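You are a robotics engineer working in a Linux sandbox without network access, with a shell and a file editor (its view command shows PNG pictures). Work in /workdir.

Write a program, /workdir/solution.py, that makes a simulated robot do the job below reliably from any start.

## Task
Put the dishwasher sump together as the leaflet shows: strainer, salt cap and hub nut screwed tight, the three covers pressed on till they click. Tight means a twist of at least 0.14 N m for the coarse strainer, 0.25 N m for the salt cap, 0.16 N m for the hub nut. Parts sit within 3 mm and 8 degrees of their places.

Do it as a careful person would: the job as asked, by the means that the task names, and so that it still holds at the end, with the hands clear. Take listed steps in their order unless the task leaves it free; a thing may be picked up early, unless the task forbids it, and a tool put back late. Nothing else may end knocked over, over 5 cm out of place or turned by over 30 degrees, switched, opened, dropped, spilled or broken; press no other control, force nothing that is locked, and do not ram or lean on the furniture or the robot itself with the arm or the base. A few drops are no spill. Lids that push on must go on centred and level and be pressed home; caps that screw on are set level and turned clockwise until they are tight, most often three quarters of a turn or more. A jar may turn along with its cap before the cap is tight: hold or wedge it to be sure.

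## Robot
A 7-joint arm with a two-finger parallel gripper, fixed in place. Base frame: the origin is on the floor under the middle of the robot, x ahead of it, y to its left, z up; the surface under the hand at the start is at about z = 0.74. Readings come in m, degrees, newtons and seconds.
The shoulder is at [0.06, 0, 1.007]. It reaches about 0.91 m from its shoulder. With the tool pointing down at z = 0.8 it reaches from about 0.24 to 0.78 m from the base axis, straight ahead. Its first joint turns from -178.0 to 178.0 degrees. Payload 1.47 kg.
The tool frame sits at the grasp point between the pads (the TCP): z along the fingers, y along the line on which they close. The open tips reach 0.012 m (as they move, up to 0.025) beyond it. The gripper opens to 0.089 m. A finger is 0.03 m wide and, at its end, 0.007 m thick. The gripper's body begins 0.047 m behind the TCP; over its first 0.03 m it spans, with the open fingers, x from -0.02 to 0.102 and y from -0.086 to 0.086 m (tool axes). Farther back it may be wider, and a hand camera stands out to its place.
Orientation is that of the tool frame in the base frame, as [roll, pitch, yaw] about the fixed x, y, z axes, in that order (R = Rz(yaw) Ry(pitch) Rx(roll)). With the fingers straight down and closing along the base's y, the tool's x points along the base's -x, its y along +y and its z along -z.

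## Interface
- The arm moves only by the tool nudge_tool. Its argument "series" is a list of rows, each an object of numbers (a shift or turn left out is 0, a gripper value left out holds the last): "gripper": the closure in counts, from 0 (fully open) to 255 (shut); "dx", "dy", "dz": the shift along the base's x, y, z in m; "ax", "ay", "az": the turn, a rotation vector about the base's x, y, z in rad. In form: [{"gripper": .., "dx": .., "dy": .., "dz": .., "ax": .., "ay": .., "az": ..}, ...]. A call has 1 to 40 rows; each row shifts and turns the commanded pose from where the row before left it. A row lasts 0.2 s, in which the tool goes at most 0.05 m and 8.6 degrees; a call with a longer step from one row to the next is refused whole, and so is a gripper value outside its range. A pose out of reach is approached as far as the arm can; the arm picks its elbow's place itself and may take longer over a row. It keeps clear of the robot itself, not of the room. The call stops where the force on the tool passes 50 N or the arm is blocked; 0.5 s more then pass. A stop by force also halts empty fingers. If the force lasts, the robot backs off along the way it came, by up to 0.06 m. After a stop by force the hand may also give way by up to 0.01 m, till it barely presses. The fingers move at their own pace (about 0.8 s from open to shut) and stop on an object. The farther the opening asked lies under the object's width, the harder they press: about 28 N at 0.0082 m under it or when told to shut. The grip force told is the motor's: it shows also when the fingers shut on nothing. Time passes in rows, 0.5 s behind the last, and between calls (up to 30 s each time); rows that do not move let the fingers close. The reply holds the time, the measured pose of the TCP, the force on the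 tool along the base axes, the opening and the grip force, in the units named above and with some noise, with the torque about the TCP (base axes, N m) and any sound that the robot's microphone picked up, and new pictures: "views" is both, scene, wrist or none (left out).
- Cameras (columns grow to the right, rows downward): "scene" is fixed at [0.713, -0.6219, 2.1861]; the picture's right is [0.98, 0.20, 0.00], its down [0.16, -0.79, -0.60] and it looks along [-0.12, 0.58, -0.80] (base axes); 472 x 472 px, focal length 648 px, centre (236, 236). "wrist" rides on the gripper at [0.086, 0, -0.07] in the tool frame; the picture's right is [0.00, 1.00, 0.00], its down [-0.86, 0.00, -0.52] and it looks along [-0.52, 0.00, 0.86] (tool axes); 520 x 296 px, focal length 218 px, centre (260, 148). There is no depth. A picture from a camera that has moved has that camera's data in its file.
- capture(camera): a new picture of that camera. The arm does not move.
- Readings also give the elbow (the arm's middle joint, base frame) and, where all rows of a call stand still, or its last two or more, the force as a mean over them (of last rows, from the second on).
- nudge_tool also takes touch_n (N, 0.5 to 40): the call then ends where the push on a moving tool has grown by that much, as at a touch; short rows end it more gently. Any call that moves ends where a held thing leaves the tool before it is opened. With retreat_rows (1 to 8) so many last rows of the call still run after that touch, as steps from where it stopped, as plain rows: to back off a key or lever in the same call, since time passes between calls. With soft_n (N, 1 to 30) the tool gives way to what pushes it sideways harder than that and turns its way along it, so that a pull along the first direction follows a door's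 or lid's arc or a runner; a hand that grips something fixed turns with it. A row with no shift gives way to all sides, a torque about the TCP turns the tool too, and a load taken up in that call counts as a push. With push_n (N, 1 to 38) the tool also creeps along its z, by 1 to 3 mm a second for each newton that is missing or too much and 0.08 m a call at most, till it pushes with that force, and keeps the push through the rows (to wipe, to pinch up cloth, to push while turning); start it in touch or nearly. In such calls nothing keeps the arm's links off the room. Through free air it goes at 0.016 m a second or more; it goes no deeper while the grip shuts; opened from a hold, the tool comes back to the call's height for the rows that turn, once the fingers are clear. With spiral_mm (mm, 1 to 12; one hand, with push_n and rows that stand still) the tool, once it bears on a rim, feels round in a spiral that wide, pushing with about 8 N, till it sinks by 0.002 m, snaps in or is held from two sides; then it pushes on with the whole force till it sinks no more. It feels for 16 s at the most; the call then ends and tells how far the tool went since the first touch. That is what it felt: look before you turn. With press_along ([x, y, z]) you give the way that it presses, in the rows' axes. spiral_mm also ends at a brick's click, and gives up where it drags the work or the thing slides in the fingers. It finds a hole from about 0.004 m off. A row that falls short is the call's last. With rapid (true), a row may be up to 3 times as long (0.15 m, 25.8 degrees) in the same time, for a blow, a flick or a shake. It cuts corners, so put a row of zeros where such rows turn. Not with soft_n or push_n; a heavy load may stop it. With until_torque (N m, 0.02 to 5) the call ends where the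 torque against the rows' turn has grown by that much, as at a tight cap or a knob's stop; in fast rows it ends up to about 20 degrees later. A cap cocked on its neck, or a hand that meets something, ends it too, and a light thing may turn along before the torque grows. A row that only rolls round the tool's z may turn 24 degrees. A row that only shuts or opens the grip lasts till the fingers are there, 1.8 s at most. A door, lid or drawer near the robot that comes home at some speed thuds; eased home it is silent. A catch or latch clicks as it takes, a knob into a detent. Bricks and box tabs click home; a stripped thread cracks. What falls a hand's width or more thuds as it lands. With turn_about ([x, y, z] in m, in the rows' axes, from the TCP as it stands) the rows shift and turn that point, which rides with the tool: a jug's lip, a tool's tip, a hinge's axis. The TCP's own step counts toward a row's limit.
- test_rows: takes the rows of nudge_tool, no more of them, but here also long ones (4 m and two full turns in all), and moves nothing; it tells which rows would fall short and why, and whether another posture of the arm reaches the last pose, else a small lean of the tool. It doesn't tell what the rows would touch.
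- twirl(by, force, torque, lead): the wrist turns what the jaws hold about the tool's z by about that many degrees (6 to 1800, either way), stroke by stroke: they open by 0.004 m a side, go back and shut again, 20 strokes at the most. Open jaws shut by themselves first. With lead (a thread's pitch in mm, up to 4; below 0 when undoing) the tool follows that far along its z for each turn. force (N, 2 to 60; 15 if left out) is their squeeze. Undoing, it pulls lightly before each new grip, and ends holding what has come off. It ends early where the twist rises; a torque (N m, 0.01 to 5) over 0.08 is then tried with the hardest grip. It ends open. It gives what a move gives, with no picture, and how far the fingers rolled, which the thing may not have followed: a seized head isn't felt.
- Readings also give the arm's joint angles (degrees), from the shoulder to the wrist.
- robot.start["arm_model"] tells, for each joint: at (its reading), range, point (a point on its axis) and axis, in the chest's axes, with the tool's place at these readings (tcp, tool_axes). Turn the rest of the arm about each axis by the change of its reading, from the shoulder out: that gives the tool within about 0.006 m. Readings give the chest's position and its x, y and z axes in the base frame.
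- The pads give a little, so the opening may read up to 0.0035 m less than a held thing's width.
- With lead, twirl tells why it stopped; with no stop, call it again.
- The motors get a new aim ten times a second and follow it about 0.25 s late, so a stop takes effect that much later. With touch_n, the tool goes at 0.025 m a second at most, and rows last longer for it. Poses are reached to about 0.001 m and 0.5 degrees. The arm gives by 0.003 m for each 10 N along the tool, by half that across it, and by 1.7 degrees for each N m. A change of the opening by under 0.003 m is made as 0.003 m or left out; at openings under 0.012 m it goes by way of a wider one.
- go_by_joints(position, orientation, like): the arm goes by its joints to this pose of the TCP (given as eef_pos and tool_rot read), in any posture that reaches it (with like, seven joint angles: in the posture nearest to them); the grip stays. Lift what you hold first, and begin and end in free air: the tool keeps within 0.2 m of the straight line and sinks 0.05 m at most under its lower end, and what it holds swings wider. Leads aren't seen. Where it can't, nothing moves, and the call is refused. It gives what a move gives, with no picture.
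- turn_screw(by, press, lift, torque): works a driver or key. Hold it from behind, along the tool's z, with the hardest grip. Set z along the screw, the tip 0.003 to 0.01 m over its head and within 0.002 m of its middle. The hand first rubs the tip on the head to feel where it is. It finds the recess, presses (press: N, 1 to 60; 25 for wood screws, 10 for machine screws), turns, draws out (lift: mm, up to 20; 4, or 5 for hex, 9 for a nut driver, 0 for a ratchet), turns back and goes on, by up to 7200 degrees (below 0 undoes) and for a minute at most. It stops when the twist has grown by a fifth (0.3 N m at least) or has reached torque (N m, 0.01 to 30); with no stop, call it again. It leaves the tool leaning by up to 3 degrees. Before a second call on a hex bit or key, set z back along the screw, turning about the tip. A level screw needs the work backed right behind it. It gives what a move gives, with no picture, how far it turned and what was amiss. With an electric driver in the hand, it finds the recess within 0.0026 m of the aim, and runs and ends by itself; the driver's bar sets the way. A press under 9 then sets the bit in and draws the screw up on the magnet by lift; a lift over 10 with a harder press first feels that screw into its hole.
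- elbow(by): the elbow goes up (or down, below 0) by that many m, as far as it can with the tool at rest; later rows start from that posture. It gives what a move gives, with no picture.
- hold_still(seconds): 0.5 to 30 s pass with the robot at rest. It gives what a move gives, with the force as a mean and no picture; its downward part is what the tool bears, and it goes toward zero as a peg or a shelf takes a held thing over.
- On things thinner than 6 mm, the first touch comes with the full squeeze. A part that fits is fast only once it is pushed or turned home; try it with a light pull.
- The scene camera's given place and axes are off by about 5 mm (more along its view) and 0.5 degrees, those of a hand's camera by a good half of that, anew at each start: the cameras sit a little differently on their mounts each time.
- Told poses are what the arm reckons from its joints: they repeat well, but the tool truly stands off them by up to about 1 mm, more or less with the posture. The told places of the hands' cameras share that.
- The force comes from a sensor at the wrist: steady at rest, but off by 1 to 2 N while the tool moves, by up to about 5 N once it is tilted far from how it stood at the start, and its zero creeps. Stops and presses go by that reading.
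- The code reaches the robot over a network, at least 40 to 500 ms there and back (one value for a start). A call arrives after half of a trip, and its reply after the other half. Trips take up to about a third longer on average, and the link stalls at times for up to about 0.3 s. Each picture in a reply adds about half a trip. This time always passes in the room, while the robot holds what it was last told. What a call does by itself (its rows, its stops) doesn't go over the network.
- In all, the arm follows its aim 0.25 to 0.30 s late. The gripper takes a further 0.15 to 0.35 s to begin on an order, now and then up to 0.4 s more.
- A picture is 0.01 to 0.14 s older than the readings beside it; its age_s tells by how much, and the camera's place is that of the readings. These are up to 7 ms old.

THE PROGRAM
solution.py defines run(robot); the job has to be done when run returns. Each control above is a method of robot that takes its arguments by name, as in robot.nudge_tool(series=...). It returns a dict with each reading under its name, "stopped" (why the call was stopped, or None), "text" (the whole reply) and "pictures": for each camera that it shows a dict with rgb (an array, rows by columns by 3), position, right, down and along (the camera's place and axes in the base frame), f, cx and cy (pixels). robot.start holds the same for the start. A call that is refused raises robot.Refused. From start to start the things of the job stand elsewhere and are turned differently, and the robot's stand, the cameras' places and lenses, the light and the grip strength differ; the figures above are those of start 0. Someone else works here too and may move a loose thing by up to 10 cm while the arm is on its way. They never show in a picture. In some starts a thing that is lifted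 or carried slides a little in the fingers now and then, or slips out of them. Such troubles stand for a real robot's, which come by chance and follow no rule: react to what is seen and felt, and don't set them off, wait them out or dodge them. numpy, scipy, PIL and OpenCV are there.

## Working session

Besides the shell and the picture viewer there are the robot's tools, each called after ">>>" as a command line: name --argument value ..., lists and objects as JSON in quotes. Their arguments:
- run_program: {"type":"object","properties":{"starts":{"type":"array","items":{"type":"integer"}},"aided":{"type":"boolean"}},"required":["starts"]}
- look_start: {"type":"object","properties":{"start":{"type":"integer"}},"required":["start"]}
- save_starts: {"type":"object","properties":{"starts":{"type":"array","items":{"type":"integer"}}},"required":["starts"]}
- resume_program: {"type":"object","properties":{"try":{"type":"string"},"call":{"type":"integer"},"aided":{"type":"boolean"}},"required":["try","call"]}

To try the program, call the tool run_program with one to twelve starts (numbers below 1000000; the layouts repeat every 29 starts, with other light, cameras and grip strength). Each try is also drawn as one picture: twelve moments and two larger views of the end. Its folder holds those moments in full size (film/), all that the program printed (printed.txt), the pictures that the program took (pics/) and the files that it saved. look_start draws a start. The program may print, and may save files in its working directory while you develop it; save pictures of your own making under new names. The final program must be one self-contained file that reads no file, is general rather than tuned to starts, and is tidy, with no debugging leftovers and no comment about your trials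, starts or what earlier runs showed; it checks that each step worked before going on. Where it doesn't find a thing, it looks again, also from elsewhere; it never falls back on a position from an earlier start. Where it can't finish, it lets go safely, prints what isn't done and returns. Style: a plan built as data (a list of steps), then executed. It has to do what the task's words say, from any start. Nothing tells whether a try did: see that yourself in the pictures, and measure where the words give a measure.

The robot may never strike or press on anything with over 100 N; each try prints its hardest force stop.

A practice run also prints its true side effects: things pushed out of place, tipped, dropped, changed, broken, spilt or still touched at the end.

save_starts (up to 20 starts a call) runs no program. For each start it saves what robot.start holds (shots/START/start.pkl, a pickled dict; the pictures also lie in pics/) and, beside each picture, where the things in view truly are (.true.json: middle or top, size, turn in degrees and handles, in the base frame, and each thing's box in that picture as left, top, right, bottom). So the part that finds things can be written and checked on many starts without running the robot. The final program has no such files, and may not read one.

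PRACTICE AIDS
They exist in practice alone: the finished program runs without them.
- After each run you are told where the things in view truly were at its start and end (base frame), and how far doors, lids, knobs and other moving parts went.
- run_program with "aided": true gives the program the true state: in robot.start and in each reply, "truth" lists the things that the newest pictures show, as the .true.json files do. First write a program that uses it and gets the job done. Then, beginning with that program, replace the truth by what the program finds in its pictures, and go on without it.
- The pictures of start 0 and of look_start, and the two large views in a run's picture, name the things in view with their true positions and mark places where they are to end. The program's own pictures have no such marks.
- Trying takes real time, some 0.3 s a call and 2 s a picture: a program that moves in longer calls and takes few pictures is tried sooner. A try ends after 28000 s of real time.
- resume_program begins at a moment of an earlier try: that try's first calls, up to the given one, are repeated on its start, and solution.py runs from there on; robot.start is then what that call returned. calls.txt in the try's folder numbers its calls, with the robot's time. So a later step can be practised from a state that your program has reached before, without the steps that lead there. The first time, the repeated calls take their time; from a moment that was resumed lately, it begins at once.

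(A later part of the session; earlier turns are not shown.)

```bash
cd /workdir && cat src/j_scout.py src/f_bench.py src/c_parts.py
```

```text
# ------------------------------------------------------------------ looking

class Scout:
    """Looks for the things and keeps the bench up to date."""
    STATIONS = [(0.2, -0.15), (0.42, -0.15), (0.44, 0.07), (0.24, 0.07), (-0.24, 0.07), (-0.46, 0.07), (-0.44, -0.15), (-0.2, -0.15)]
    SURE, LIKELY = 0.42, 0.33

    def __init__(self, arm, bench, pilot):
        self.arm, self.chain, self.bench, self.pilot = arm, arm.chain, bench, pilot
        self.sights = {}

    def over(self, point, distance=0.32):
        return self.arm.gazing(point, distance, self.chain.bearing(point), 31)

    def look_from(self, pose):
        self.pilot.travel(pose, None if self.pilot.part else 0.004)
        return self.arm.view()

    def find_sump(self):
        """Tries the places that the scene picture suggests, and then all round."""
        arm, bench = self.arm, self.bench
        guesses = plate_guesses(arm.view("scene"), self.chain)
        around = [self.chain.shoulder * [1, 1, 0] + turn(Z, bearing) @ [0.5, 0, TABLE + Sump.PLATE] for bearing in (0, 30, 60, 90, -30, -60, -90)]
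        arm.shift(Z * max(0, 1.03 - arm.pose.p[2]), opening=0.004)
        for guess in guesses + around:
            station = self.over(guess)
            angles = self.chain.solve(station)
            if angles is not None and arm.swing(station, angles) and (pose := sump_in(arm.view(), bench.sump, guess)):
                bench.sump_pose, bench.leaflet = pose, pose @ Pose(0.17 * Y)
                return
        raise Stuck("the sump is nowhere to be seen")

    def calibrate(self):
        """Learns the hand camera's colour cast and true seat from the sump."""
        arm, bench, view = self.arm, self.bench, self.arm.view()
        plate = bench.sump_pose.out(grid(span(0.14, 0.01), span(0.095, 0.01), [Sump.PLATE]))
        arm.optics.grey = np.median(view.look_up(view.rgb, view.project(plate))[view.shows(plate)], 0)
        views, middle = [arm.view()], bench.sump_pose.out([0, -0.01, 0.04])
        for aside in (-115, 0, 115):
            views.append(self.look_from(arm.gazing(middle, 0.26, self.chain.bearing(middle) + aside, 8 if aside else 15, 10)))
            start = Pose(np.array([*bench.sump_pose.p[:2], TABLE]), bench.sump_pose.R)
            bench.sump_pose = fit(views, bench.sump, start, (10, 10, 0.3, 0, 0, 5), reaches=(6, 5, 4, 3, 3, 2, 2, 1.5, 1.5), optics=arm.optics)
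        #DEV trace('sump', bench.sump_pose.p * 1000, heading(bench.sump_pose.R[:, 0]), arm.optics.seat.p * 1000)
        return views

    def survey(self, parts):
        """Finds the sump, the boards, the leaflet and the parts."""
        bench = self.bench
        #DEV if RESUME: return
        self.find_sump()
        views = self.calibrate() + self.look_all_over()
        bench.boards, bench.leaflet = boards_in(views, bench.sump_pose), leaflet_in(views, bench.sump_pose)
        table = self.whole_table()
        for part in sorted(parts, key=lambda part: -np.hypot(*part.paint.rich)):
            self.pick_out(part, views, table[~bench.on_plate(table)])

    def look_all_over(self):
        return [self.look_from(self.over(self.bench.sump_pose.out([x, y, 0]))) for x, y in self.STATIONS]

    def look_about(self, spot, distance=0.3):
        aside = np.cross(Z, self.chain.outward(spot))
        return [self.look_from(self.over(spot + side * aside, distance)) for side in (0.08, -0.08)]

    def whole_table(self):
        return self.bench.sump_pose.out(grid(span(0.68, 0.004), span(0.28, 0.004) + 0.02, [0.0]))

    def pick_out(self, part, views, points):
        """Notes where the views show the part, and tells whether they do."""
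        merit, pose = self.bench.locate(part, views, points, 0.004)
        #DEV trace('seen', part.name, merit, pose and pose.p * 1000, pose and pose.tilt)
        if merit > self.SURE:
            self.bench.poses[part], self.sights[part] = pose, facing(views, pose.p, 3)
        return merit > self.SURE

    def is_still_there(self, part, view):
        """Checks the part's pose against a new picture, and refines it."""
        old = self.bench.poses[part]
        merit, pose = self.bench.refined(part, [view], old, expected=True)
        #DEV trace('close look', part.name, merit, (pose.p - old.p) * 1000, pose.tilt, old.tilt)
        if merit < self.LIKELY or np.linalg.norm(pose.out(part.shape.middle) - old.out(part.shape.middle)) > 4 * MM:
            self.bench.misses.append((part, old.p))
            return False
        if pose.tilt > 1 or old.tilt > 1:
            pose = self.bench.refined(part, [view] * 2 + self.sights.get(part, []), old, expected=True)[1]
        self.bench.poses[part] = pose
        return True

    def seek(self, part):
        """Looks for a part that is not where it was: first near by, then all over the table."""
        old = self.bench.poses.pop(part, None)
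        if old is not None:
            spot = np.array([*old.p[:2], TABLE])
            if self.pick_out(part, self.look_about(spot), spot + flat_grid(0.16, 0.004)):
                return
        if not self.pick_out(part, self.look_about(self.bench.sump_pose.p) + self.look_all_over(), self.whole_table()):
            raise Setback("it is not to be seen")

    def gauge(self, carried=False):
        """Measures how the held part sits in the hand, and tells whether it has slid there on the way."""
        pilot, view = self.pilot, self.arm.view()
        shape, tool, load = pilot.part.shape, view.tool, pilot.load
        if shape.hub is not shape:
            load = search([view], shape, [load @ Pose(np.zeros(3), turn(Z, yaw)) for yaw in span(36, 1.5)], np.zeros((1, 3)), 0.5 * MM)[0][1]
        leeway = (0.5, 0.3, 1, 3, 3, 0) if pilot.part.soft else (0.3, 0.3, 1, 0, 1, 3) if carried else (1.5, 0.3, 0.4, 0, 1, 3)
        pose = other = fit([view], shape, load, leeway, tool.R, reaches=(5, 4, 3, 2, 1.5, 1.5))
        if carried:
            pads = tool @ Pose(Z * (tip_reach(pilot.hold.width) - 0.008))
            turned = [pads @ Pose(np.zeros(3), turn(Y, pitch)) @ pads.inverse() @ load for pitch in span(30, 5)]
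            rough = search([view], shape, turned, grid(span(0.012, MM), [0], span(0.012, MM) + 0.006) @ tool.R.T, 0.5 * MM)
            other = max((fit([view], shape, way, (3, 0.3, 3, 0, 5, 5), tool.R) for _, way in rough[:3]), key=lambda way: agreement([view], shape, way))
        slid = agreement([view], shape, other) > 1.3 * agreement([view], shape, pose) + 0.1
        #DEV trace('gauge', pilot.part.name, *[x for q in (pose, other)[:1 + carried] for x in (agreement([view], shape, q), tool.into(q.p) * 1000 - pilot.hold.pose.p * 1000, np.degrees(rotation_vector((tool.inverse() @ q).R @ pilot.hold.pose.R.T)))], 'SLID' * bool(slid))
        #DEV keep('gauge', name=pilot.part.name, before=pilot.load, after=pose, other=other)
        pilot.hold = Hold(tool.inverse() @ (other if slid else pose), pilot.hold.width)
        return slid

    def clear_view(self):
        """The present view, without what the tower and the loose parts hide of the sump."""
        bench, pilot, view = self.bench, self.pilot, self.arm.view()
        caps = [shape for shape, _ in bench.sump.caps.values()]
        in_the_way = [(part.shape, pose) for part, pose in bench.poses.items() if part.shape not in caps]
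        in_the_way += [(bench.sump.posts[-1][1], bench.seat("tower"))] + ([(pilot.part.shape, pilot.load)] if pilot.part else [])
        for shape, pose in in_the_way:
            if view.camera.into(pose.out(shape.middle))[2] > 0.03:
                view.cover(pose.out(shape.hull))
        return view

    def sight_sump(self):
        """Follows the sump as it creeps over the table, and tells whether the present view bears its place out."""
        bench, view = self.bench, self.clear_view()
        fits = [fit([view], bench.sump, bench.sump_pose, (1.5, 1.5, 0, 0, 0, 0.5), reaches=reaches) for reaches in ((2, 1.5, 1.5), (7, 6, 4, 3, 2, 1.5, 1.5))]
        merit, pose = max(((agreement([view], bench.sump, pose, 0.1), pose) for pose in fits), key=lambda item: item[0])
        #DEV trace('sump now', merit, (pose.p - bench.sump_pose.p) * 1000, wrap(heading(pose.R[:, 0]) - heading(bench.sump_pose.R[:, 0])))
        #DEV keep('sump', before=bench.sump_pose, after=pose)
        if merit > self.SURE:
            bench.move_sump(pose)
        return merit > self.SURE

    def check_sump(self):
        """Looks at the sump as a whole, and finds it again if it has been moved."""
        bench = self.bench
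        for spot in ([0, -0.04, 0], [0.15, -0.04, 0], [-0.15, -0.04, 0]):
            self.pilot.travel(self.over(bench.sump_pose.out(spot), 0.32))
            if self.sight_sump():
                return
            if pose := sump_in(self.arm.view(), bench.sump, bench.sump_pose.p):
                bench.move_sump(Pose(np.array([*pose.p[:2], TABLE]), pose.R))
        if not self.sight_sump():
            raise Setback("the sump is not to be seen")

    def on_seat(self, part, views, seat, heights):
        """How the part sits on its seat at one of these heights, or None if the views do not show it there."""
        known = self.bench.poses[part]
        level = Pose(seat.p, swing(known.axis, Z) @ known.R)
        poses = [level @ Pose(np.zeros(3), turn(Z, yaw)) for yaw in ((0,) if part.shape.hub is part.shape else span(90, 4))]
        _, pose = search(views, part.shape, poses, heights[:, None] * Z, 0.3 * MM)[0]
        pose = fit(views, part.shape, pose, (1, 1, 1, 4, 4, 5))
        #DEV trace('ON SEAT', part.name, self.bench.merit(part, views, pose, True), self.bench.merit(part, views, pose), seat.into(pose.p) * 1000, pose.tilt)
        return pose if self.bench.merit(part, views, pose, expected=True) > self.LIKELY else None

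# ------------------------------------------------------------------ finding the furniture

def rectangles_in(inside, around, half, step):
    """Where a map of likeness shows a rectangle, as (score, row, column, yaw), the best first."""
    size = 2 * round(0.24 / step) + 1
    scores = []
    for yaw in range(0, 180, 5):
        d = (np.abs(flat_grid(0.24, step) @ turn(Z, yaw))[:, :2] - half).max(1).reshape(size, size)
        core, rim = (m / m.sum() for m in (d < 0, (d > 0.005) & (d < 0.04)))
        scores.append(cv2.filter2D(inside, -1, core - rim) + cv2.filter2D(around, -1, rim))
    best, yaws = np.max(scores, 0), 5 * np.argmax(scores, 0)
    peaks = np.argwhere(best == ndimage.maximum_filter(best, round(0.2 / step)))
    return sorted(((best[i, j], i, j, yaws[i, j]) for i, j in peaks), reverse=True)


def plate_guesses(view, chain):
    """Places where the scene picture shows a grey plate of the sump's size, the likeliest first."""
    points = flat_grid(0.9, 0.01).reshape(181, 181, 3) + [*chain.shoulder[:2], TABLE + Sump.PLATE]
    light = view.rgb.mean(2) + 4
    tint = np.log(view.rgb + 4) - np.log(light)[..., None]
    colourful = np.linalg.norm(tint - np.median(tint[light > np.percentile(light, 60)], 0), axis=2)
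    light /= np.percentile(light, 75)
    grey = np.interp(colourful, [0.23, 0.33], [1, 0]) * np.interp(light, [0.25, 0.35, 0.7, 0.85], [0, 1, 1, 0])
    grey, pale = (view.look_up(m * view.open, view.project(points)) for m in (grey, np.interp(light, [0.65, 0.85], [0, 0.3])))
    found = [points[i, j] for score, i, j, _ in rectangles_in(grey, pale, Sump.HALF, 0.01) if score > 0.25]
    return [point for point in found if 0.35 < chain.radius(point) < 0.75][:3]


def sump_in(view, sump, near):
    """The sump's pose in a picture from above, or None."""
    poses = [Pose(np.array([near[0], near[1], TABLE]), turn(Z, yaw)) for yaw in range(0, 360, 4)]
    rough = search([view], sump, poses, flat_grid(0.15, 0.005), play=2 * MM)
    fits = [fit([view], sump, pose, (10, 10, 3, 0, 0, 4)) for _, pose in rough[:10]]
    best = max(fits, key=lambda pose: agreement([view], sump, pose))
    return best if agreement([view], sump, best) > 0.5 else None


def boards_in(views, sump_pose):
    """The two boards, as (Board, pose); the one with the pegs is on the right."""
    points = flat_grid(0.8, 0.008) + [*sump_pose.p[:2], TABLE + Board.THICK]
    wood = tinted(views, WOOD, np.zeros((1, 3)), points).reshape(201, 201)
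    boards = []
    for score, i, j, yaw in rectangles_in(wood, 0 * wood, Board.HALF, 0.008)[:2]:
        if score > 0.3:
            middle, yaw = points[201 * i + j] - Z * Board.THICK, yaw + 180 * (turn(Z, yaw)[:, 0] @ sump_pose.R[:, 0] < 0)
            board = Board(Board.PEGS if sump_pose.into(middle)[0] > 0 else Board.NEST)
            _, pose = search(views, board, [Pose(middle, turn(Z, yaw + more)) for more in span(6, 1)], flat_grid(0.02, 0.002), 1.5 * MM)[0]
            boards.append((board, fit(views, board, pose, (4, 4, 0, 0, 0, 2), reaches=(3, 2, 2, 1.5))))
    return boards


def leaflet_in(views, sump_pose):
    """The pose of the leaflet, which stands behind the sump."""
    poses = [sump_pose @ Pose(0.2 * Y, turn(Z, yaw)) for yaw in span(12, 1.5)]
    rough = search(views, Leaflet(), poses, flat_grid(0.07, 0.004), 2 * MM)
    fits = [fit(views, Leaflet(), pose, (8, 8, 2, 1, 0, 2)) for _, pose in rough[:4]]
    return max(fits, key=lambda pose: agreement(views, Leaflet(), pose))

# ------------------------------------------------------------------ the parts

@dataclass(frozen=True)
class Paint:
    """A range of colours: from a pale to a rich tint, each as (warm, green), and of brightness against the sump's."""
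    pale: tuple
    rich: tuple
    spread: float
    darkest: float = 0.15
    brightest: float = 9.0

    def likeness(self, colour):
        along, tint = np.float32(self.rich) - np.float32(self.pale), colour[..., 1:] - np.float32(self.pale)
        off = tint - np.clip(tint @ along / (along @ along), 0, 1)[..., None] * along
        bright = np.minimum(colour[..., 0] / self.darkest, self.brightest / colour[..., 0])
        return np.exp(-(off[..., 0] ** 2 + off[..., 1] ** 2) / self.spread ** 2) * np.clip(4 * bright - 3, 0, 1)


@dataclass(eq=False)
class Part:
    """Its bands are where the fingers may take it, as (radius, from z, to z)."""
    name: str
    shape: Lathe
    paint: Paint
    bands: list
    soft: bool = False


def tube(outer, inner, height):
    rings = [(outer - 0.2, height), (outer, 0.5, 0.6), (inner, height - 0.2), (inner, 0.6, 0.4)]
    return Lathe([(inner, 0), (outer, 0), (outer, height), (inner, height)], rings)


def cap(outer, top, height, foot=0.6, **more):
    return Lathe([(0, 0), (outer, 0), (outer, height), (0, height)], [(top, height - 0.1), (outer - 0.3, 0.6, foot)], **more)


WOOD = Paint((0.42, 0), (0.7, 0), 0.05, 0.5)
IMPELLER = Part("pump impeller",
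                Lathe([(4.4, 0), (20, 0), (20, 2.7), (8.4, 2.7), (8.4, 24), (4.4, 24)],
                      [(19.5, 0.5, 0.5), (19.9, 2.7, 0.6), (8.4, 24, 2), (4.9, 23.6, 3)], vanes=(19.5, 13)),
                Paint((0.04, 0), (0.28, 0), 0.04, 0.55), [(8.4, 13, 24)])
FLOAT = Part("flood float", tube(18, 4.3, 22), Paint((0.95, -0.02), (1.9, -0.04), 0.12), [(18, 0, 22)])
BALL = Part("valve ball", Ball(10), Paint((0.75, 0.17), (1.8, 0.41), 0.09), [(10, 9, 11)])
PUMP_COVER = Part("pump cover", cap(28.5, 27.1, 31), Paint((0, 0), (0.4, 0), 0.07, 0.05, 0.8), [(28.5, 0, 31)])
DOME = Part("float dome", cap(26.7, 26.2, 40, 0.25, skin_from=36), Paint((0, 0.033), (0.19, -0.001), 0.018, 0.8), [(26.5, 8, 40)])
VALVE_CAP = Part("valve cap", cap(18, 16.6, 28), Paint((0.55, -0.3), (1.4, -0.78), 0.14), [(18, 0, 28)])
SEAL = Part("salt cap seal", tube(28, 22.3, 4), Paint((0, 0), (0.7, 0), 0.08, 0.05, 0.7), [], soft=True)
MESH = Part("mesh filter", tube(25, 21.9, 38), Paint((0, 0), (0.27, 0), 0.05, 0.25, 1.5), [(25, 8, 38)])
SALT_CAP = Part("salt cap", cap(28, 27.2, 22), Paint((-0.02, 0.18), (-0.04, 0.6), 0.11), [(28, 0, 22)])
STRAINER = Part("coarse strainer",
                Lathe([(0, 0), (20.5, 0), (20.5, 38), (25, 38), (25, 42), (16.7, 42), (16.7, 56), (0, 56)],
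                      [(20.4, 0.3), (16, 0), (24.9, 38, 0.6), (24.8, 41.7), (14.4, 55.8), (16.7, 42, 0.3)]),
                Paint((-0.22, 0.19), (-0.9, 0.72), 0.14, 0.05), [(16.7, 42, 56), (20.5, 0, 38)])
BEARING = Part("bearing ring", tube(19, 9, 5), Paint((0, 0), (0.2, 0), 0.04, 1.6), [(19, 0, 5)])
SPRAY_ARM = Part("spray arm", Winged([(9, 0), (22, 0), (22, 18), (9, 18)], [(21.9, 17.8, 0.6), (9, 17.9, 2)], (22, 16.3, 118, 10, 6, 15.5)),
                 Paint((-0.04, 0), (0.035, 0), 0.025, 0.9), [(22, 0, 18)])
WASHER = Part("thrust washer", tube(15, 8.4, 3), Paint((0.7, 0.11), (2.1, 0.4), 0.07), [(15, 0, 3)])
NUT = Part("hub nut", cap(18, 16.6, 20), Paint((-0.3, 0.04), (-1.0, 0.12), 0.11), [(18, 0, 20)])
#DEV PARTS = [IMPELLER, FLOAT, BALL, PUMP_COVER, DOME, VALVE_CAP, SEAL, MESH, SALT_CAP, STRAINER, BEARING, SPRAY_ARM, WASHER, NUT]
```

```bash
cd /workdir && cat src/b_shapes.py src/d_vision.py
```

```text
# ------------------------------------------------------------------ shapes
# A shape gives, in its own frame, its distance to points and the edges that an eye sees of it:
# rows of point, tangent, weight and polarity (1: brighter inside a ring, -1: outside, 0: unknown).

def edge_rows(points, tangents, weight=1.0, polarity=0.0):
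    n = len(points)
    return np.column_stack([points, np.broadcast_to(tangents, (n, 3)), np.full(n, weight), np.full(n, polarity)])


def ring_edges(radius, z, weight=1.0, polarity=0.0, centre=(0, 0), pitch=2.5 * MM):
    a = np.linspace(0, 2 * np.pi, max(12, int(2 * np.pi * radius / pitch)), endpoint=False)
    c, s, zero = np.cos(a), np.sin(a), np.zeros_like(a)
    points = np.column_stack([centre[0] + radius * c, centre[1] + radius * s, zero + z])
    return edge_rows(points, np.column_stack([-s, c, zero]), weight, polarity)


def line_edges(a, b, weight=1.0, polarity=0.0, pitch=2.5 * MM):
    a, b = np.asarray(a, float), np.asarray(b, float)
    n = max(1, int(np.linalg.norm(b - a) / pitch))
    return edge_rows(a + (np.arange(n)[:, None] + 0.5) / n * (b - a), unit(b - a), weight, polarity)


def outline_edges(corners, weight=1.0, polarity=0.0, pitch=2.5 * MM):
    return np.vstack([line_edges(a, b, weight, polarity, pitch) for a, b in zip(corners, np.roll(corners, -1, 0))])


def rectangle(half_x, half_y, z):
    return np.array([[-half_x, -half_y, z], [half_x, -half_y, z], [half_x, half_y, z], [-half_x, half_y, z]])


def box_distance(points, low, high):
    d = np.maximum(np.asarray(low) - points, points - np.asarray(high))
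    return np.linalg.norm(np.maximum(d, 0), axis=-1) + np.minimum(d.max(-1), 0)


class Lathe:
    """A body of revolution about z. Its profile runs from the foot, round the outside, to the top."""
    CELL, PAD = 0.25 * MM, 40 * MM
    least_tilt = 9

    def __init__(self, profile, rings=(), skin_from=0, vanes=None):
        self.profile = np.array(profile, float) * MM
        self.radius, self.height = self.profile.max(0)
        self.middle, self.foot = Z * self.height / 2, self.profile[self.profile[:, 1] == 0, 0].max()
        self.hub, self.thin, self.extent = self, bool(self.height < 6 * MM), np.hypot(self.radius, self.height / 2)
        rims = np.vstack([self.profile, np.reshape(vanes or (), (-1, 2)) * MM])
        self.hull = np.vstack([ring_edges(r, z, pitch=4 * MM)[:, :3] for r, z in rims if r > 0.4 * self.radius or not z])
        self.rings = np.vstack([ring_edges(r * MM, z * MM, *more) for r, z, *more in rings] or [np.zeros((0, 8))])
        size = np.array([self.height + 2 * self.PAD, 2 * (self.radius + self.PAD)]) / self.CELL
        solid = np.zeros(size.astype(int), np.uint8)
        for side in (1, -1):
            corners = (self.profile * [side, 1] + [self.radius + self.PAD, self.PAD]) / self.CELL
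            cv2.fillPoly(solid, [corners.round().astype(np.int32)], 1)
        self.field = (cv2.distanceTransform(1 - solid, cv2.DIST_L2, 5) - cv2.distanceTransform(solid, cv2.DIST_L2, 5)) * self.CELL
        inside = np.random.default_rng(0).uniform([-self.radius, -self.radius, skin_from * MM], [self.radius, self.radius, self.height], (1500, 3))
        self.skin = inside[Lathe.distance(self, inside) < -1.2 * MM][:20]

    def distance(self, points):
        r, z = np.hypot(points[..., 0], points[..., 1]), points[..., 2]
        row = np.clip((z + self.PAD) / self.CELL + 0.5, 0, self.field.shape[0] - 1).astype(int)
        column = np.minimum((r + self.radius + self.PAD) / self.CELL + 0.5, self.field.shape[1] - 1).astype(int)
        return np.maximum(self.field[row, column], np.maximum(r - self.radius, np.abs(z - self.height / 2) - self.height / 2))

    def limbs(self, eye):
        """The lines along which the flanks turn away from the eye."""
        lines = [np.zeros((0, 8))]
        for (r0, z0), (r1, z1) in zip(self.profile, self.profile[1:]):
            if z1 - z0 < 5 * MM:
                continue
            cosine = (r0 + (r1 - r0) / (z1 - z0) * (eye[2] - z0)) / max(np.hypot(eye[0], eye[1]), 1e-9)
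            if abs(cosine) < 1:
                for side in (1, -1):
                    a = np.arctan2(eye[1], eye[0]) + side * np.arccos(cosine)
                    out = np.array([np.cos(a), np.sin(a), 0])
                    lines.append(line_edges(r0 * out + z0 * Z, r1 * out + z1 * Z))
        return np.vstack(lines)

    def in_sight(self, points, eye):
        steps = np.array([1.5, 3, 5, 7.5, 10, 13, 16, 20, 24, 28, 33, 38, 44, 50])[:, None, None] * MM
        return self.distance(points + steps * unit(eye - points)).min(0) > -0.55 * MM

    def edges(self, eye):
        rows = np.vstack([self.rings, self.limbs(eye)])
        return rows[self.in_sight(rows[:, :3], eye)]

    def topples(self):
        """The tilts, other than upright, at which it can lie."""
        outline = np.vstack([self.profile, self.profile * [-1, 1]])
        outline = outline[ConvexHull(outline).vertices]
        sides = np.roll(outline, -1, 0) - outline
        most = 180 if len(self.profile) > 4 else 90
        return [tilt for side in sides if np.linalg.norm(side) > 12 * MM and 45 < (tilt := heading(side) % 360) <= most]


class Ball(Lathe):
    least_tilt = 180

    def __init__(self, radius):
        super().__init__([(radius * np.sin(a), radius * (1 - np.cos(a))) for a in np.linspace(0, np.pi, 13)])

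    def edges(self, eye):
        away = np.linalg.norm(eye - self.middle)
        rows = ring_edges(self.radius * np.sqrt(1 - (self.radius / away) ** 2), self.radius ** 2 / away, pitch=1.5 * MM)
        R = swing(Z, unit(eye - self.middle))
        return np.column_stack([rows[:, :3] @ R.T + self.middle, rows[:, 3:6] @ R.T, rows[:, 6:]])


class Winged(Lathe):
    """A hub with two tapered wings along x; a wing is (root x, half width, tip x, half width, bottom, top)."""
    least_tilt = 2.5

    def __init__(self, profile, rings, wing):
        super().__init__(profile, rings)
        self.wing = x0, w0, x1, w1, bottom, top = np.array(wing, float) * MM
        lines = [line_edges([i * x0, j * w0, top], [i * x1, j * w1, top], pitch=5 * MM) for i in (1, -1) for j in (1, -1)]
        for i in (1, -1):
            tip = ring_edges(w1, top, centre=(i * x1, 0))
            lines.append(tip[i * tip[:, 0] > x1])
        self.outline, self.hub, self.extent = np.vstack(lines), Lathe(profile, rings), x1 + w1
        self.hull = np.vstack([self.hull, self.outline[:, :3], self.outline[:, :3] - Z * (top - bottom)])
        self.skin = grid(np.linspace(x0, x1, 5), [-5 * MM, 5 * MM], [top])
        self.skin = np.vstack([self.skin, self.skin * [-1, 1, 1]])

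    def distance(self, points):
        x0, w0, x1, w1, bottom, top = self.wing
        x = np.abs(points[..., 0])
        flat = np.hypot(x - np.clip(x, x0, x1), points[..., 1]) - np.interp(x, [x0, x1], [w0, w1])
        wing = np.maximum(flat, np.maximum(bottom - points[..., 2], points[..., 2] - top))
        return np.minimum(super().distance(points), np.maximum(wing, 0.6 * x0 - x))

    def edges(self, eye):
        return np.vstack([super().edges(eye), self.outline])


class Board:
    """A parts board with its knobs, each (x, y, radius, height): a nest for the ball, or pegs for the rings."""
    HALF, THICK = (0.12, 0.14), 0.012
    NEST, PEGS = [(-80, -95, 12, 5)], [(-75.4, -95, 26, 9), (-75.4, -95, 21, 12), (7.7, -95, 16, 9), (7.7, 0, 13, 9)]

    def __init__(self, knobs=()):
        self.knobs = np.reshape(knobs, (-1, 4)) * MM

    def distance(self, points):
        d = box_distance(points, [-self.HALF[0], -self.HALF[1], -0.02], [*self.HALF, self.THICK])
        for x, y, radius, height in self.knobs:
            d = np.minimum(d, np.maximum(np.hypot(points[..., 0] - x, points[..., 1] - y) - radius, points[..., 2] - self.THICK - height))
        return d

    def edges(self, eye):
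        return outline_edges(rectangle(*self.HALF, self.THICK), pitch=10 * MM)


class Leaflet:
    """A card that leans back on its stand; the origin is in the middle of its lower edge."""
    HALF, DEPTH, HEIGHT, LEAN = 0.21, 0.193, 0.265, 28.0

    def distance(self, points):
        face = turn(X, -self.LEAN) @ -Y
        return np.maximum(box_distance(points, [-self.HALF, 0, 0], [self.HALF, self.DEPTH, self.HEIGHT]), points @ face)

    def edges(self, eye):
        top = np.array([0, np.tan(np.radians(self.LEAN)), 1]) * self.HEIGHT
        corners = np.array([-self.HALF * X, self.HALF * X, self.HALF * X + top, -self.HALF * X + top])
        return outline_edges(corners, polarity=1, pitch=10 * MM)


class Sump:
    """The plate with its collars and its tower; the origin is on the table under its middle."""
    HALF, PLATE, BEVEL = (0.15, 0.105), 0.038, 0.0072
    SEATS = {"filter": (-100, -50), "pump": (0, -58), "salt": (100, -50), "valve": (-100, 60), "float": (100, 60), "tower": (0, 35)}
    COLLARS = {"filter": (28.5, 26, 13), "pump": (23.8, 21.5, 6), "salt": (21.5, 18.7, 15.2), "valve": (13.2, 10.7, 8), "float": (21.9, 19.7, 6)}
    PINS = {"pump": 21, "float": 30}
    TOWER = [(0, 0), (20, 0), (15, 63.5), (8, 63.5), (8, 88), (6, 94), (5, 104), (0, 104)]

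    def __init__(self):
        self.caps = {}
        self.posts = [(name, Lathe([(i, 0), (o, 0), (o, h), (i, h)])) for name, (o, i, h) in self.COLLARS.items()]
        self.posts += [(name, Lathe([(0, 0), (3, 0), (3, h), (0, h)])) for name, h in self.PINS.items()]
        self.posts.append(("tower", Lathe(self.TOWER)))

    def seat(self, name):
        return np.array([*self.SEATS[name], 0]) * MM + Z * self.PLATE

    def distance(self, points):
        d = box_distance(points, [-self.HALF[0], -self.HALF[1], 0], [*self.HALF, self.PLATE])
        near = d < 0.15
        close = points[near]
        d[near] = np.min([d[near]] + [post.distance(close - self.seat(name)) for name, post in self.posts], 0)
        return d

    def edges(self, eye):
        """Where the plate's round edges turn out of sight, the rims of the open collars, and the caps that are fast on the others."""
        rows = []
        for out in (X, Y, -X, -Y):
            along = np.cross(Z, out) * (self.HALF[bool(out[0])] - 0.012)
            centre = out * (self.HALF[bool(out[1])] - self.BEVEL) + Z * (self.PLATE - self.BEVEL)
            normal = unit(out * (eye - centre)[2] - Z * ((eye - centre) @ out))
            if normal[2] > -0.03:
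                brink = centre + normal * (self.BEVEL - 0.4 * MM)
                rows.append(line_edges(brink - along, brink + along, 0.7, pitch=6 * MM))
        for name, (outer, inner, height) in self.COLLARS.items():
            if name in self.caps:
                shape, foot = self.caps[name]
                rows.append(shape.edges(eye - foot) + [*foot, 0, 0, 0, 0, 0])
            else:
                x, y, z = self.seat(name) + Z * height * MM
                rows += [ring_edges(outer * MM, z, 1, 1, (x, y), 4 * MM), ring_edges(inner * MM, z, 1, -1, (x, y), 4 * MM)]
        return np.vstack(rows)


# ------------------------------------------------------------------ pictures

def tip_reach(opening):
    """How far the fingertips stand beyond the TCP: they swing on links 55 mm long."""
    return np.sqrt(0.055 ** 2 - (opening / 2 - 0.009) ** 2) - 0.030


def finger_blocks(opening):
    """The corners of four convex blocks that hold the fingers and their links, in the tool frame."""
    tip, blocks = tip_reach(opening), []
    for side in (1, -1):
        for rows in (((0, 0, 7, 15), (-14, 0, 10.5, 15), (-45, 0, 14, 15)), ((-42, 0, 16, 15), (-55, 0, 23, 16), (-85, -10, 30, 16))):
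            blocks.append(np.array([[i * half * MM, side * (opening / 2 + y * MM), tip + z * MM]
                                    for z, inner, outer, half in rows for y in (inner, outer) for i in (1, -1)]))
    return blocks


@dataclass
class Optics:
    """What is learnt about a camera: its true seat in its told frame, and how it shows the sump's grey."""
    seat: Pose = field(default_factory=lambda: Pose(np.zeros(3)))
    grey: np.ndarray = field(default_factory=lambda: np.full(3, 75.0))


class View:
    """A picture with its camera."""
    OPPONENT = np.array([[1 / 3, 1 / 3, 1 / 3], [0.799, 0.122, -0.921], [-0.602, 0.993, -0.391]], np.float32)

    def __init__(self, picture, optics, tool=None, opening=None):
        self.optics, self.tool = optics, tool
        self.told = Pose(np.array(picture["position"], float), np.column_stack([picture[k] for k in ("right", "down", "along")]))
        self.f, self.centre = picture["f"], np.array([picture["cx"], picture["cy"]]) - 0.5
        self.rgb = cv2.GaussianBlur(np.asarray(picture["rgb"], np.float32), (0, 0), 0.6)
        balanced = ((self.rgb + 2) / (optics.grey + 2)).astype(np.float32)
        self.signal = balanced @ self.OPPONENT.T * np.float32([1, 1.2, 2])
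        self.colour = np.dstack([self.signal[..., 0], np.log(cv2.GaussianBlur(balanced, (0, 0), 0.7)) @ self.OPPONENT[1:].T])
        self.open = np.zeros(self.rgb.shape[:2], np.uint8)
        self.open[3:-3, 3:-3] = 1
        self.maps, self.seated = {}, (None, None)
        if tool is not None:
            for block in finger_blocks(opening):
                self.cover(tool.out(block))

    @property
    def camera(self):
        if self.seated[0] is not self.optics.seat:
            self.seated = self.optics.seat, self.told @ self.optics.seat
        return self.seated[1]

    def pixels(self, local):
        return local[..., :2] / np.maximum(local[..., 2:], 0.01) * self.f + self.centre

    def project(self, points):
        return self.pixels(self.camera.into(points))

    def cover(self, points):
        """Rules out the part of the picture that the convex hull of these points hides."""
        hull = cv2.convexHull(self.project(points).round().astype(np.int32))
        cv2.fillConvexPoly(self.open, hull, 0)
        cv2.polylines(self.open, [hull], True, 0, 7)
        self.maps = {}

    def look_up(self, image, uv):
        column = np.clip(uv[..., 0] + 0.5, 0, image.shape[1] - 1).astype(np.intp)
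        return image[np.clip(uv[..., 1] + 0.5, 0, image.shape[0] - 1).astype(np.intp), column]

    def shows(self, points):
        return self.look_up(self.open, self.project(points)) > 0

    def grain(self, blur):
        """Per pixel: cosine and sine of twice the edge's direction, times how distinct the edge is; and 1 if in sight."""
        if blur not in self.maps:
            soft = cv2.GaussianBlur(self.signal, (0, 0), 0.6)
            gy, gx = np.gradient(soft, axis=(0, 1)) / (soft[..., :1] + 0.27)
            power = (gx * gx + gy * gy).sum(2) + 0.014 ** 2
            maps = np.dstack([(gx * gx - gy * gy).sum(2) / power, (2 * gx * gy).sum(2) / power, np.ones_like(power)])
            self.maps[blur] = (cv2.GaussianBlur(maps, (0, 0), blur) if blur else maps) * self.open[..., None]
        return self.maps[blur]

    def likeness(self, paint):
        """Per pixel: how well its colour suits the paint; and 1 if in sight."""
        if paint not in self.maps:
            self.maps[paint] = np.dstack([paint.likeness(self.colour) * self.open, self.open]).astype(np.float16)
        return self.maps[paint]

    def trace(self, shape, pose):
        """The shape's edges here: points in the camera's frame, normals in the picture, weights and polarities."""
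        camera = self.camera
        rows = shape.edges(pose.into(camera.p))
        local = camera.into(pose.out(rows[:, :3]))
        along = self.pixels(local + 1e-4 * rows[:, 3:6] @ (camera.R.T @ pose.R).T) - self.pixels(local)
        return local, unit(along[:, ::-1] * [-1, 1]), rows[:, 6], rows[:, 7]

    def nearest_edges(self, uv, normals, polarity, reach):
        """For each point, the distance along its normal to the likeliest edge, and that edge's contrast."""
        t = span(reach + 1, 0.5)
        at = (uv[:, None] + t[:, None] * normals[:, None]).astype(np.float32)
        line = cv2.remap(self.signal, at[..., 0], at[..., 1], cv2.INTER_CUBIC, borderMode=cv2.BORDER_REPLICATE)
        change, t = line[:, 2:] - line[:, :-2], t[1:-1]
        slope = np.where(polarity[:, None] == 0, np.linalg.norm(change, axis=2), -polarity[:, None] * change[..., 0])
        before, here, after = slope[:, :-2], slope[:, 1:-1], slope[:, 2:]
        contrast = np.where((here >= before) & (here > after), np.maximum(here, 0), 0) / (line[..., 0].mean(1)[:, None] + 0.27)
        best = np.argmax(np.sqrt(contrast) * np.exp(-(t[1:-1] / reach) ** 2), 1)
        pick = np.arange(len(uv)), best
        finer = 0.5 * (before[pick] - after[pick]) / np.minimum(before[pick] - 2 * here[pick] + after[pick], -1e-6)
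        return t[1:-1][best] + 0.5 * np.clip(finer, -1, 1), contrast[pick]


def facing(views, point, most):
    """The views that show the point best."""
    near = [view for view in views if view.camera.into(point)[2] > 0.03 and view.shows(point + 0.02 * grid([-1, 1], [-1, 1], [0])).sum() > 1]
    return sorted(near, key=lambda view: np.linalg.norm(view.camera.p - point))[:most]


def match(views, shape, pose, shifts, play=0.0):
    """How well the shape's edges show in the views (up to 1), for each shift of its pose, give or take play."""
    total, seen, whole = np.zeros(len(shifts)), np.zeros(len(shifts)), 1e-9
    for view in views:
        local, normals, weight, _ = view.trace(shape, pose)
        if len(local):
            local, (nx, ny), weight = (a[..., ::1 + len(local) // 64] for a in (local.T, normals.T, weight))
            blur = min(4, round(2 * play * view.f / max(local[2].mean(), 0.05)) / 2)
            found = view.look_up(view.grain(blur), view.pixels(np.float32(local.T) + np.float32(shifts @ view.camera.R)[:, None]))
            total += (found[..., 0] @ (weight * (nx * nx - ny * ny)) + found[..., 1] @ (weight * 2 * nx * ny)) * np.sqrt(1 + (blur / 2.5) ** 2)
            seen += found[..., 2] @ weight
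            whole = max(whole, weight.sum())
    return total / np.maximum(seen, 0.8 * np.clip(len(views), 1, 2) * whole)


def tinted(views, paint, points, shifts):
    """The share of the points that show the paint in the views, for each shift of them."""
    found = np.zeros((len(shifts), 2))
    for view in views:
        camera = view.camera
        uv = view.pixels(np.float32(camera.into(points)) + np.float32(shifts @ camera.R)[:, None])
        found += view.look_up(view.likeness(paint), uv).mean(1, dtype=np.float32)
    return found[:, 0] / np.maximum(found[:, 1], 0.5)


def search(views, shape, poses, shifts, play=0.0):
    """The best shift of each pose, as (match, pose), the best first."""
    found = []
    for pose in poses:
        score = match(views, shape, pose, shifts, play)
        found.append((float(score.max()), pose.shifted(shifts[score.argmax()])))
    return sorted(found, key=lambda item: -item[0])


def edge_equations(view, shape, pose, pivot, reach):
    """Offsets to the picture's edges in pixels, their weights, and how they change as the shape
    shifts and turns about the pivot (base axes) or the camera does (its own axes)."""
    local, normals, weight, polarity = view.trace(shape, pose)
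    keep = view.look_up(view.open, view.pixels(local)) > 0
    if not keep.any():
        return np.zeros(0), np.zeros(0), np.zeros((0, 12))
    local, normals, weight, polarity = local[keep], normals[keep], weight[keep], polarity[keep]
    offset, contrast = view.nearest_edges(view.pixels(local), normals, polarity, reach)
    slope = view.f / local[:, 2:] * np.column_stack([normals, -(normals * local[:, :2]).sum(1) / local[:, 2]])
    camera = view.camera
    pull = slope @ camera.R.T
    rows = np.hstack([pull, np.cross(camera.out(local) - pivot, pull), -slope, -np.cross(local, slope)])
    return offset, weight * contrast ** 2 / (contrast ** 2 + 0.025 ** 2), rows


def fit(views, shape, start, leeway, axes=np.eye(3), reaches=(4, 3, 2, 2, 1.5, 1.5), optics=None):
    """Moves the shape from its start onto the pictures' edges. The leeway is how far it may be off, in
    mm along and degrees about the given axes. With optics, the camera's seat is fitted as well."""
    sigma = np.concatenate([np.multiply(leeway[:3], MM), np.radians(leeway[3:]), [3 * MM] * 3, np.radians([0.4] * 3)])
    n = 12 if optics else 6
    frame = np.kron(np.eye(4), axes)
    frame[6:, 6:] = np.eye(6)
    middle = getattr(shape, "middle", np.zeros(3))
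    pose, state = start, np.zeros(12)
    if optics:
        state[6:] = np.concatenate([optics.seat.p, rotation_vector(optics.seat.R)])
    for reach in reaches if views else ():
        offset, weight, rows = (np.concatenate(a) for a in zip(*(edge_equations(v, shape, pose, pose.out(middle), reach) for v in views)))
        rows, step, stiffness = (rows @ frame)[:, :n], np.zeros(n), 1 / np.maximum(sigma[:n], 1e-7) ** 2
        for _ in range(4):
            w = weight / (1 + ((offset - rows @ step) / (0.3 * reach)) ** 2)
            step = np.linalg.solve((rows.T * w) @ rows + np.diag(stiffness), (rows.T * w) @ offset - stiffness * state[:n])
        state[:n] += step
        R = spin(axes @ state[3:6]) @ start.R
        pose = Pose(start.out(middle) + axes @ state[:3] - R @ middle, R)
        if optics:
            optics.seat = Pose(state[6:9].copy(), spin(state[9:]))
    return pose


def agreement(views, shape, pose, least=0.5):
    """The share of the shape's edges that lie on an edge in the views; it suffers if less than the least is in sight."""
    hits, seen, whole = 0.0, 0.0, 1e-9
    for view in views:
        local, normals, weight, polarity = view.trace(shape, pose)
        uv = view.pixels(local)
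        if len(uv):
            offset, contrast = view.nearest_edges(uv, normals, polarity, 2)
            grain = view.look_up(view.grain(0), uv + offset[:, None] * normals)
            nx, ny = normals.T
            aligned = grain[:, 0] * (nx * nx - ny * ny) + grain[:, 1] * 2 * nx * ny
            hits += weight @ (np.exp(-(offset / 1.1) ** 2) * (contrast > 0) * np.clip(1.3 * aligned, 0, 1))
            seen += weight @ grain[:, 2]
            whole = max(whole, weight.sum())
    return hits / max(seen, least * whole)
```

```bash
cd /workdir && cat src/a_head.py src/e_arm.py
```

```text
"""Assembles the dishwasher sump in the order of its leaflet.

The hand camera is calibrated on the sump, and each part is found by fitting its outline to the
pictures. It is then gripped, measured in the hand, set in by touch, fastened and checked.
Lengths are in m and angles in degrees; tables of shapes are in mm.
"""
from dataclasses import dataclass, field
from functools import cache

import cv2
import numpy as np
from scipy import ndimage
from scipy.spatial import ConvexHull
from scipy.spatial.transform import Rotation

MM = 0.001
TABLE = 0.74
X, Y, Z = np.eye(3)


class Setback(Exception):
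    """A step did not work out, and may be tried again."""


class Stuck(Exception):
    """The job cannot be finished."""


# ------------------------------------------------------------------ geometry

def unit(v):
    return v / np.maximum(np.linalg.norm(v, axis=-1, keepdims=True), 1e-12)


def spin(vector):
    """The rotation matrix of a rotation vector in rad."""
    return cv2.Rodrigues(np.asarray(vector, float))[0]


def turn(axis, degrees):
    return spin(np.radians(degrees) * np.asarray(axis, float))


def rotation_vector(matrix):
    return Rotation.from_matrix(matrix).as_rotvec()


def angle_between(a, b):
    return float(np.degrees(np.arccos(np.clip(unit(a) @ unit(b), -1, 1))))


def swing(a, b):
    """The shortest rotation that takes direction a to direction b."""
    axis = np.cross(a, b)
    if np.linalg.norm(axis) < 1e-9:
        axis = np.cross(a, X if abs(a[0]) < 0.9 else Y)
    return turn(unit(axis), angle_between(a, b))


def heading(v):
    return float(np.degrees(np.arctan2(v[1], v[0])))


def wrap(degrees):
    return (degrees + 180) % 360 - 180


def grid(*axes):
    return np.stack(np.meshgrid(*axes, indexing="ij"), -1).reshape(-1, len(axes))


def span(half, step):
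    return step * np.arange(-round(half / step), round(half / step) + 1)


def flat_grid(half, step):
    return grid(span(half, step), span(half, step), [0.0])


@dataclass
class Pose:
    """A frame: its origin and its axes as columns."""
    p: np.ndarray
    R: np.ndarray = field(default_factory=lambda: np.eye(3))

    def __matmul__(self, other):
        return Pose(self.out(other.p), self.R @ other.R)

    def out(self, points):
        return np.asarray(points) @ self.R.T + self.p

    def into(self, points):
        return (np.asarray(points) - self.p) @ self.R

    def inverse(self):
        return Pose(-self.p @ self.R, self.R.T)

    def shifted(self, shift):
        return Pose(self.p + shift, self.R)

    @property
    def axis(self):
        return self.R[:, 2]

    @property
    def tilt(self):
        return angle_between(self.axis, Z)


def twist_between(a, b):
    """The angle by which two poses differ."""
    return float(np.degrees(np.linalg.norm(rotation_vector(a.R @ b.R.T))))


def tool_axes(yaw, lean=0.0):
    """Fingers down with the camera towards yaw; lean swings the fingertips that way."""
    return turn(Z, yaw) @ turn(Y, -lean) @ np.diag([1.0, -1.0, -1.0])


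# ------------------------------------------------------------------ the arm

class Chain:
    """The arm's joints, from the model that the robot gives of itself."""

    def __init__(self, start):
        model = start["arm_model"]
        chest = Pose(np.array(start["chest position"], float), np.array(start["chest axes"], float).T)
        self.rest, self.points, self.axes = np.array(model["at"]), chest.out(model["point"]), unit(np.array(model["axis"]) @ chest.R.T)
        self.tool = told_pose(start)
        self.limits = np.array(model["range"], float).T + np.outer([1, -1], [5, 5, 25, 5, 25, 8, 25])
        self.shoulder, elbow, wrist = self.points[[1, 3, 5]]
        self.stretch = np.linalg.norm(elbow - self.shoulder) + np.linalg.norm(wrist - elbow)
        behind = self.tool.into(wrist)
        self.wrist_back, self.wrist_side = -behind[2], np.hypot(behind[0], behind[1])

    def bearing(self, point):
        return heading(point - self.shoulder)

    def outward(self, points):
        return unit((points - self.shoulder) * [1, 1, 0])

    def radius(self, points):
        return np.linalg.norm((points - self.shoulder)[..., :2], axis=-1)

    def slack(self, p, z):
        """How much farther the arm could stretch with the TCP at p and the fingers along z; below 0 is out of reach."""
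        out = self.outward(p - self.wrist_back * z)
        wrist = p - self.wrist_back * z - self.wrist_side * unit(out - (out * z).sum(-1, keepdims=True) * z)
        return np.minimum(self.stretch - 0.006 - np.linalg.norm(wrist - self.shoulder, axis=-1), self.radius(wrist) - 0.14)

    def within_reach(self, pose):
        """The pose, drawn in or pushed out till the arm reaches it with ease."""
        out, shifts = self.outward(pose.p), span(0.3, 0.005)
        fine = self.slack(pose.p + shifts[:, None] * out, pose.axis) > 0.004
        fine &= self.radius(pose.p) + shifts > 0.25
        return pose.shifted(out * shifts[np.argmin(np.abs(shifts) + ~fine)])

    def forward(self, angles):
        """The tool's pose, and each joint's place and axis."""
        moved, points, axes = Pose(np.zeros(3)), [], []
        for point, axis, change in zip(self.points, self.axes, angles - self.rest):
            points.append(moved.out(point))
            axes.append(moved.R @ axis)
            R = turn(axis, change)
            moved = moved @ Pose(point - R @ point, R)
        return moved @ self.tool, np.array(points), np.array(axes)

    def roll(self, p, R):
        """The last joint's angle in the plain posture, roughly."""
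        x, z = R[..., 0], R[..., 2]
        level, out = x + x[..., 2:] / np.maximum(1 - z[..., 2:], 1e-6) * (z - Z), self.outward(p - self.wrist_back * z)
        return wrap(np.degrees(np.arctan2(out[..., 1], out[..., 0]) - np.arctan2(level[..., 1], level[..., 0])))

    def solve(self, pose, angles=None, plain=True):
        """Joint angles for the pose, or None: in the plain posture with the elbow up, or else next to the given ones."""
        if angles is None:
            angles = np.array([self.bearing(pose.p - self.wrist_back * pose.axis), 15, 0, 100, 0, 70, self.roll(pose.p, pose.R)])
        for k in range(60):
            tool, points, axes = self.forward(angles)
            error = np.concatenate([pose.p - tool.p, 0.2 * rotation_vector(pose.R @ tool.R.T)])
            if k >= 25 * plain and np.linalg.norm(error) < 0.3 * MM:
                return angles
            J = np.vstack([np.cross(axes, tool.p - points).T, 0.2 * axes.T])
            pull = -np.radians(angles) * [0, 0, 0.3, 0, 0.06, 0, 0.02] * (plain and k < 20)
            step = pull + J.T @ np.linalg.solve(J @ J.T + 5e-5 * np.eye(6), error - J @ pull)
            angles = np.clip(angles + np.degrees(step) / max(1, np.abs(step).max() / 0.3), *self.limits)
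        return None

    def spheres(self, angles):
        """Balls (x, y, z, radius) that hold the forearm and the wrist."""
        _, points, _ = self.forward(angles)
        centres = [points[3] + (points[5] - points[3]) * t for t in (0.5, 0.7, 0.85, 1)] + [(points[5] + points[6]) / 2]
        return np.column_stack([centres, np.full(5, 0.055)])


def told_pose(reply):
    return Pose(np.array(reply["eef_pos"], float), Rotation.from_euler("xyz", reply["tool_rot"], degrees=True).as_matrix())


def straight(start, end, step):
    turned = rotation_vector(end.R @ start.R.T)
    n = int(max(1, np.ceil(np.linalg.norm(end.p - start.p) / step), np.ceil(np.degrees(np.linalg.norm(turned)) / 7.5)))
    return [Pose(start.p + (end.p - start.p) * k / n, spin(turned * k / n) @ start.R) for k in range(1, n + 1)]


class Arm:
    """The robot's controls, in terms of poses of the tool."""
    FULL = 0.0888
    EYE = np.array([0.087, 0, -0.071])
    GAZE = unit(np.array([-0.517, 0, 0.856]))

    def __init__(self, robot):
        self.robot, self.chain, self.optics = robot, Chain(robot.start), Optics()
        self.sounds = []
        self.note(robot.start)
        self.aim, self.asked = self.pose, self.opening

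    def note(self, reply):
        self.reply, self.pose, self.joints = reply, told_pose(reply), np.array(reply["joint angles"], float)
        self.force = np.array(reply.get("mean force", reply["contact_force"]), float)
        self.opening, self.grip, self.stopped = reply["gripper_width"], reply["grasp_force"], reply["stopped"]
        self.sounds += [reply["heard"]] if reply.get("heard") else []

    @property
    def holds_something(self):
        return self.asked == 0 and self.opening > 5 * MM

    def view(self, camera="wrist"):
        """The picture that came with the last reply, or else a new one."""
        if camera not in self.reply.get("pictures", {}):
            self.send([{}], self.aim, views=camera)
        picture = self.reply["pictures"][camera]
        return View(picture, self.optics, self.pose, self.opening) if camera == "wrist" else View(picture, Optics())

    def send(self, rows, goal, **options):
        """Runs the rows, and tells whether they led to the goal."""
        self.note(self.robot.nudge_tool(series=rows, **options))
        give = 4 * MM + 0.9 * MM * np.linalg.norm(self.force)
        there = np.linalg.norm(self.pose.p - goal.p) < give and twist_between(self.pose, goal) < 3 and not self.stopped
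        self.aim = goal if there and "push_n" not in options else self.pose
        return there

    def follow(self, poses, opening=None, step=0.045, look=False, **options):
        """Goes through the poses in straight lines, and tells whether it got to the last one."""
        path = [self.aim]
        for pose in poses:
            path += straight(path[-1], pose, step)
        rows = [dict(zip(("dx", "dy", "dz", "ax", "ay", "az"), map(float, [*(b.p - a.p), *rotation_vector(b.R @ a.R.T)])))
                for a, b in zip(path, path[1:])]
        if opening is not None and opening != self.asked:
            rows[0]["gripper"] = self.counts(opening)
        while len(rows) > 38:
            if not self.send(rows[:38], path[38], **options):
                return False
            rows, path = rows[38:], path[38:]
        return self.send(rows + [{}, {}], path[-1], **options, **({"views": "wrist"} if look else {}))

    def swing(self, pose, angles):
        """Goes to the pose by the joints, and tells whether it got there."""
        orientation = Rotation.from_matrix(pose.R).as_euler("xyz", degrees=True).tolist()
        try:
            self.note(self.robot.go_by_joints(position=pose.p.tolist(), orientation=orientation, like=angles.tolist()))
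        except self.robot.Refused:
            return False
        self.aim = self.pose if self.stopped else pose
        return not self.stopped

    def counts(self, opening):
        self.asked = opening
        return int(np.clip(round((0.0893 - opening) / 0.00035), 0, 255))

    def fingers(self, opening, look=False):
        self.send([{"gripper": self.counts(opening)}, {}, {}], self.aim, **({"views": "wrist"} if look else {}))

    def shift(self, way, **options):
        return self.follow([self.aim.shifted(way)], **options)

    def twirl(self, **options):
        self.note(self.robot.twirl(**options))
        self.aim, self.asked = self.pose, self.opening

    def gazing(self, point, distance, yaw, lean=0.0, raised=0.0):
        """A pose from which the hand camera sees the point at this distance, raised degrees above the picture's middle."""
        R = tool_axes(yaw, lean)
        return self.chain.within_reach(Pose(point - R @ (self.EYE + distance * turn(Y, raised) @ self.GAZE), R))
```

```bash
cd /workdir && cat dev/lg.sh; ls runs | tail -12; dev/lg.sh 027_start51 9 9 40 | cut -c1-200
```

```text
#!/bin/bash
# dev/lg.sh run fromstep tostep [maxlines]
awk -v a=$2 -v b=$3 '/======== STEP/{k=$4; s=1} (s&&k>=a&&k<=b)||(!s&&a<0)' /workdir/runs/$1/log.txt | grep -v "travel" | sed -e 's/the force on the tool changed by as much as was ask.*/TOUCH/' -e 's/nudge_tool//' -e 's/  */ /g' -e 's/\[ /[/g' -e 's/ \]/]/g' | cut -c1-190 | head -${4:-80}
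025_start2
026_start2
027_start30
027_start36
027_start37
027_start41
027_start46
027_start47
027_start51
027_start53
027_start62
027_start63
[279] ======== STEP 9 coarse strainer clock 733.10
[279] plan coarse strainer pitch 7.50 [-6.4 0. 69.] 0.70 0.00 47.40
[282] close look coarse strainer 0.63 [-1.1 -1.1 -0.1] 0.00 0.00
[285] gripped [0.2 -0.3 0.1] 31.50 33.40 28.00 [0.3 0.1 0.2]
[285] gauge coarse strainer 0.65 [-0.3 0.3 0.2] [0. 0.1 1.2] 
[286] lifted True [-0.2 -0.1 -0.3]
[289] gauge coarse strainer 0.75 [0.2 0.2 0.7] [0. 0.5 0.8] 0.77 [-0.1 0.2 1.3] [0. 0.6 1.4] 
[289] sump now 0.75 [0.9 0.7 -0.] -0.03
[291] {'touch_n': 4} -> [412.4 460.8 852.5] F [0.2, -0.1, 0.7] Tz 0.00 w 31.50 27.70 [] row 21: TOUCH
[291] down coarse strainer 4.02 [-0.4 -0.1] [0.2 -0.1 0.7]
[294] plan coarse strainer pitch 0.00 [0. 0. 69.5] 0.53 0.02 47.40
[296] close look coarse strainer 0.43 [0.8 -0.3 -4.3] 0.00 0.27
[300] seen coarse strainer 0.40 [414.6 463.6 778.1] 0.00
[320] seen coarse strainer 0.38 [415.2 463.5 778.1] 0.00
[320] SETBACK coarse strainer it is not to be seen
[343] seen coarse strainer 0.37 [414.8 463.2 778.1] 0.00
[343] SETBACK coarse strainer it is not to be seen
[366] seen coarse strainer 0.39 [414.8 463.4 778.1] 0.00
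[366] SETBACK coarse strainer it is not to be seen
[389] seen coarse strainer 0.39 [415.1 463.5 778.1] 0.00
[389] SETBACK coarse strainer it is not to be seen
[412] seen coarse strainer 0.37 [415.2 463.6 778.2] 0.00
[412] SETBACK coarse strainer it is not to be seen
[435] seen coarse strainer 0.39 [415. 463.4 778.1] 0.00
[435] SETBACK coarse strainer it is not to be seen
[458] seen coarse strainer 0.38 [414.8 463.3 778.1] 0.00
[458] SETBACK coarse strainer it is not to be seen
[481] seen coarse strainer 0.37 [415.3 463.4 778.1] 0.00
[481] SETBACK coarse strainer it is not to be seen
[481] STUCK the coarse strainer could not be fitted
[483] wall 1026.11 cpu 77.28 pics 172
```

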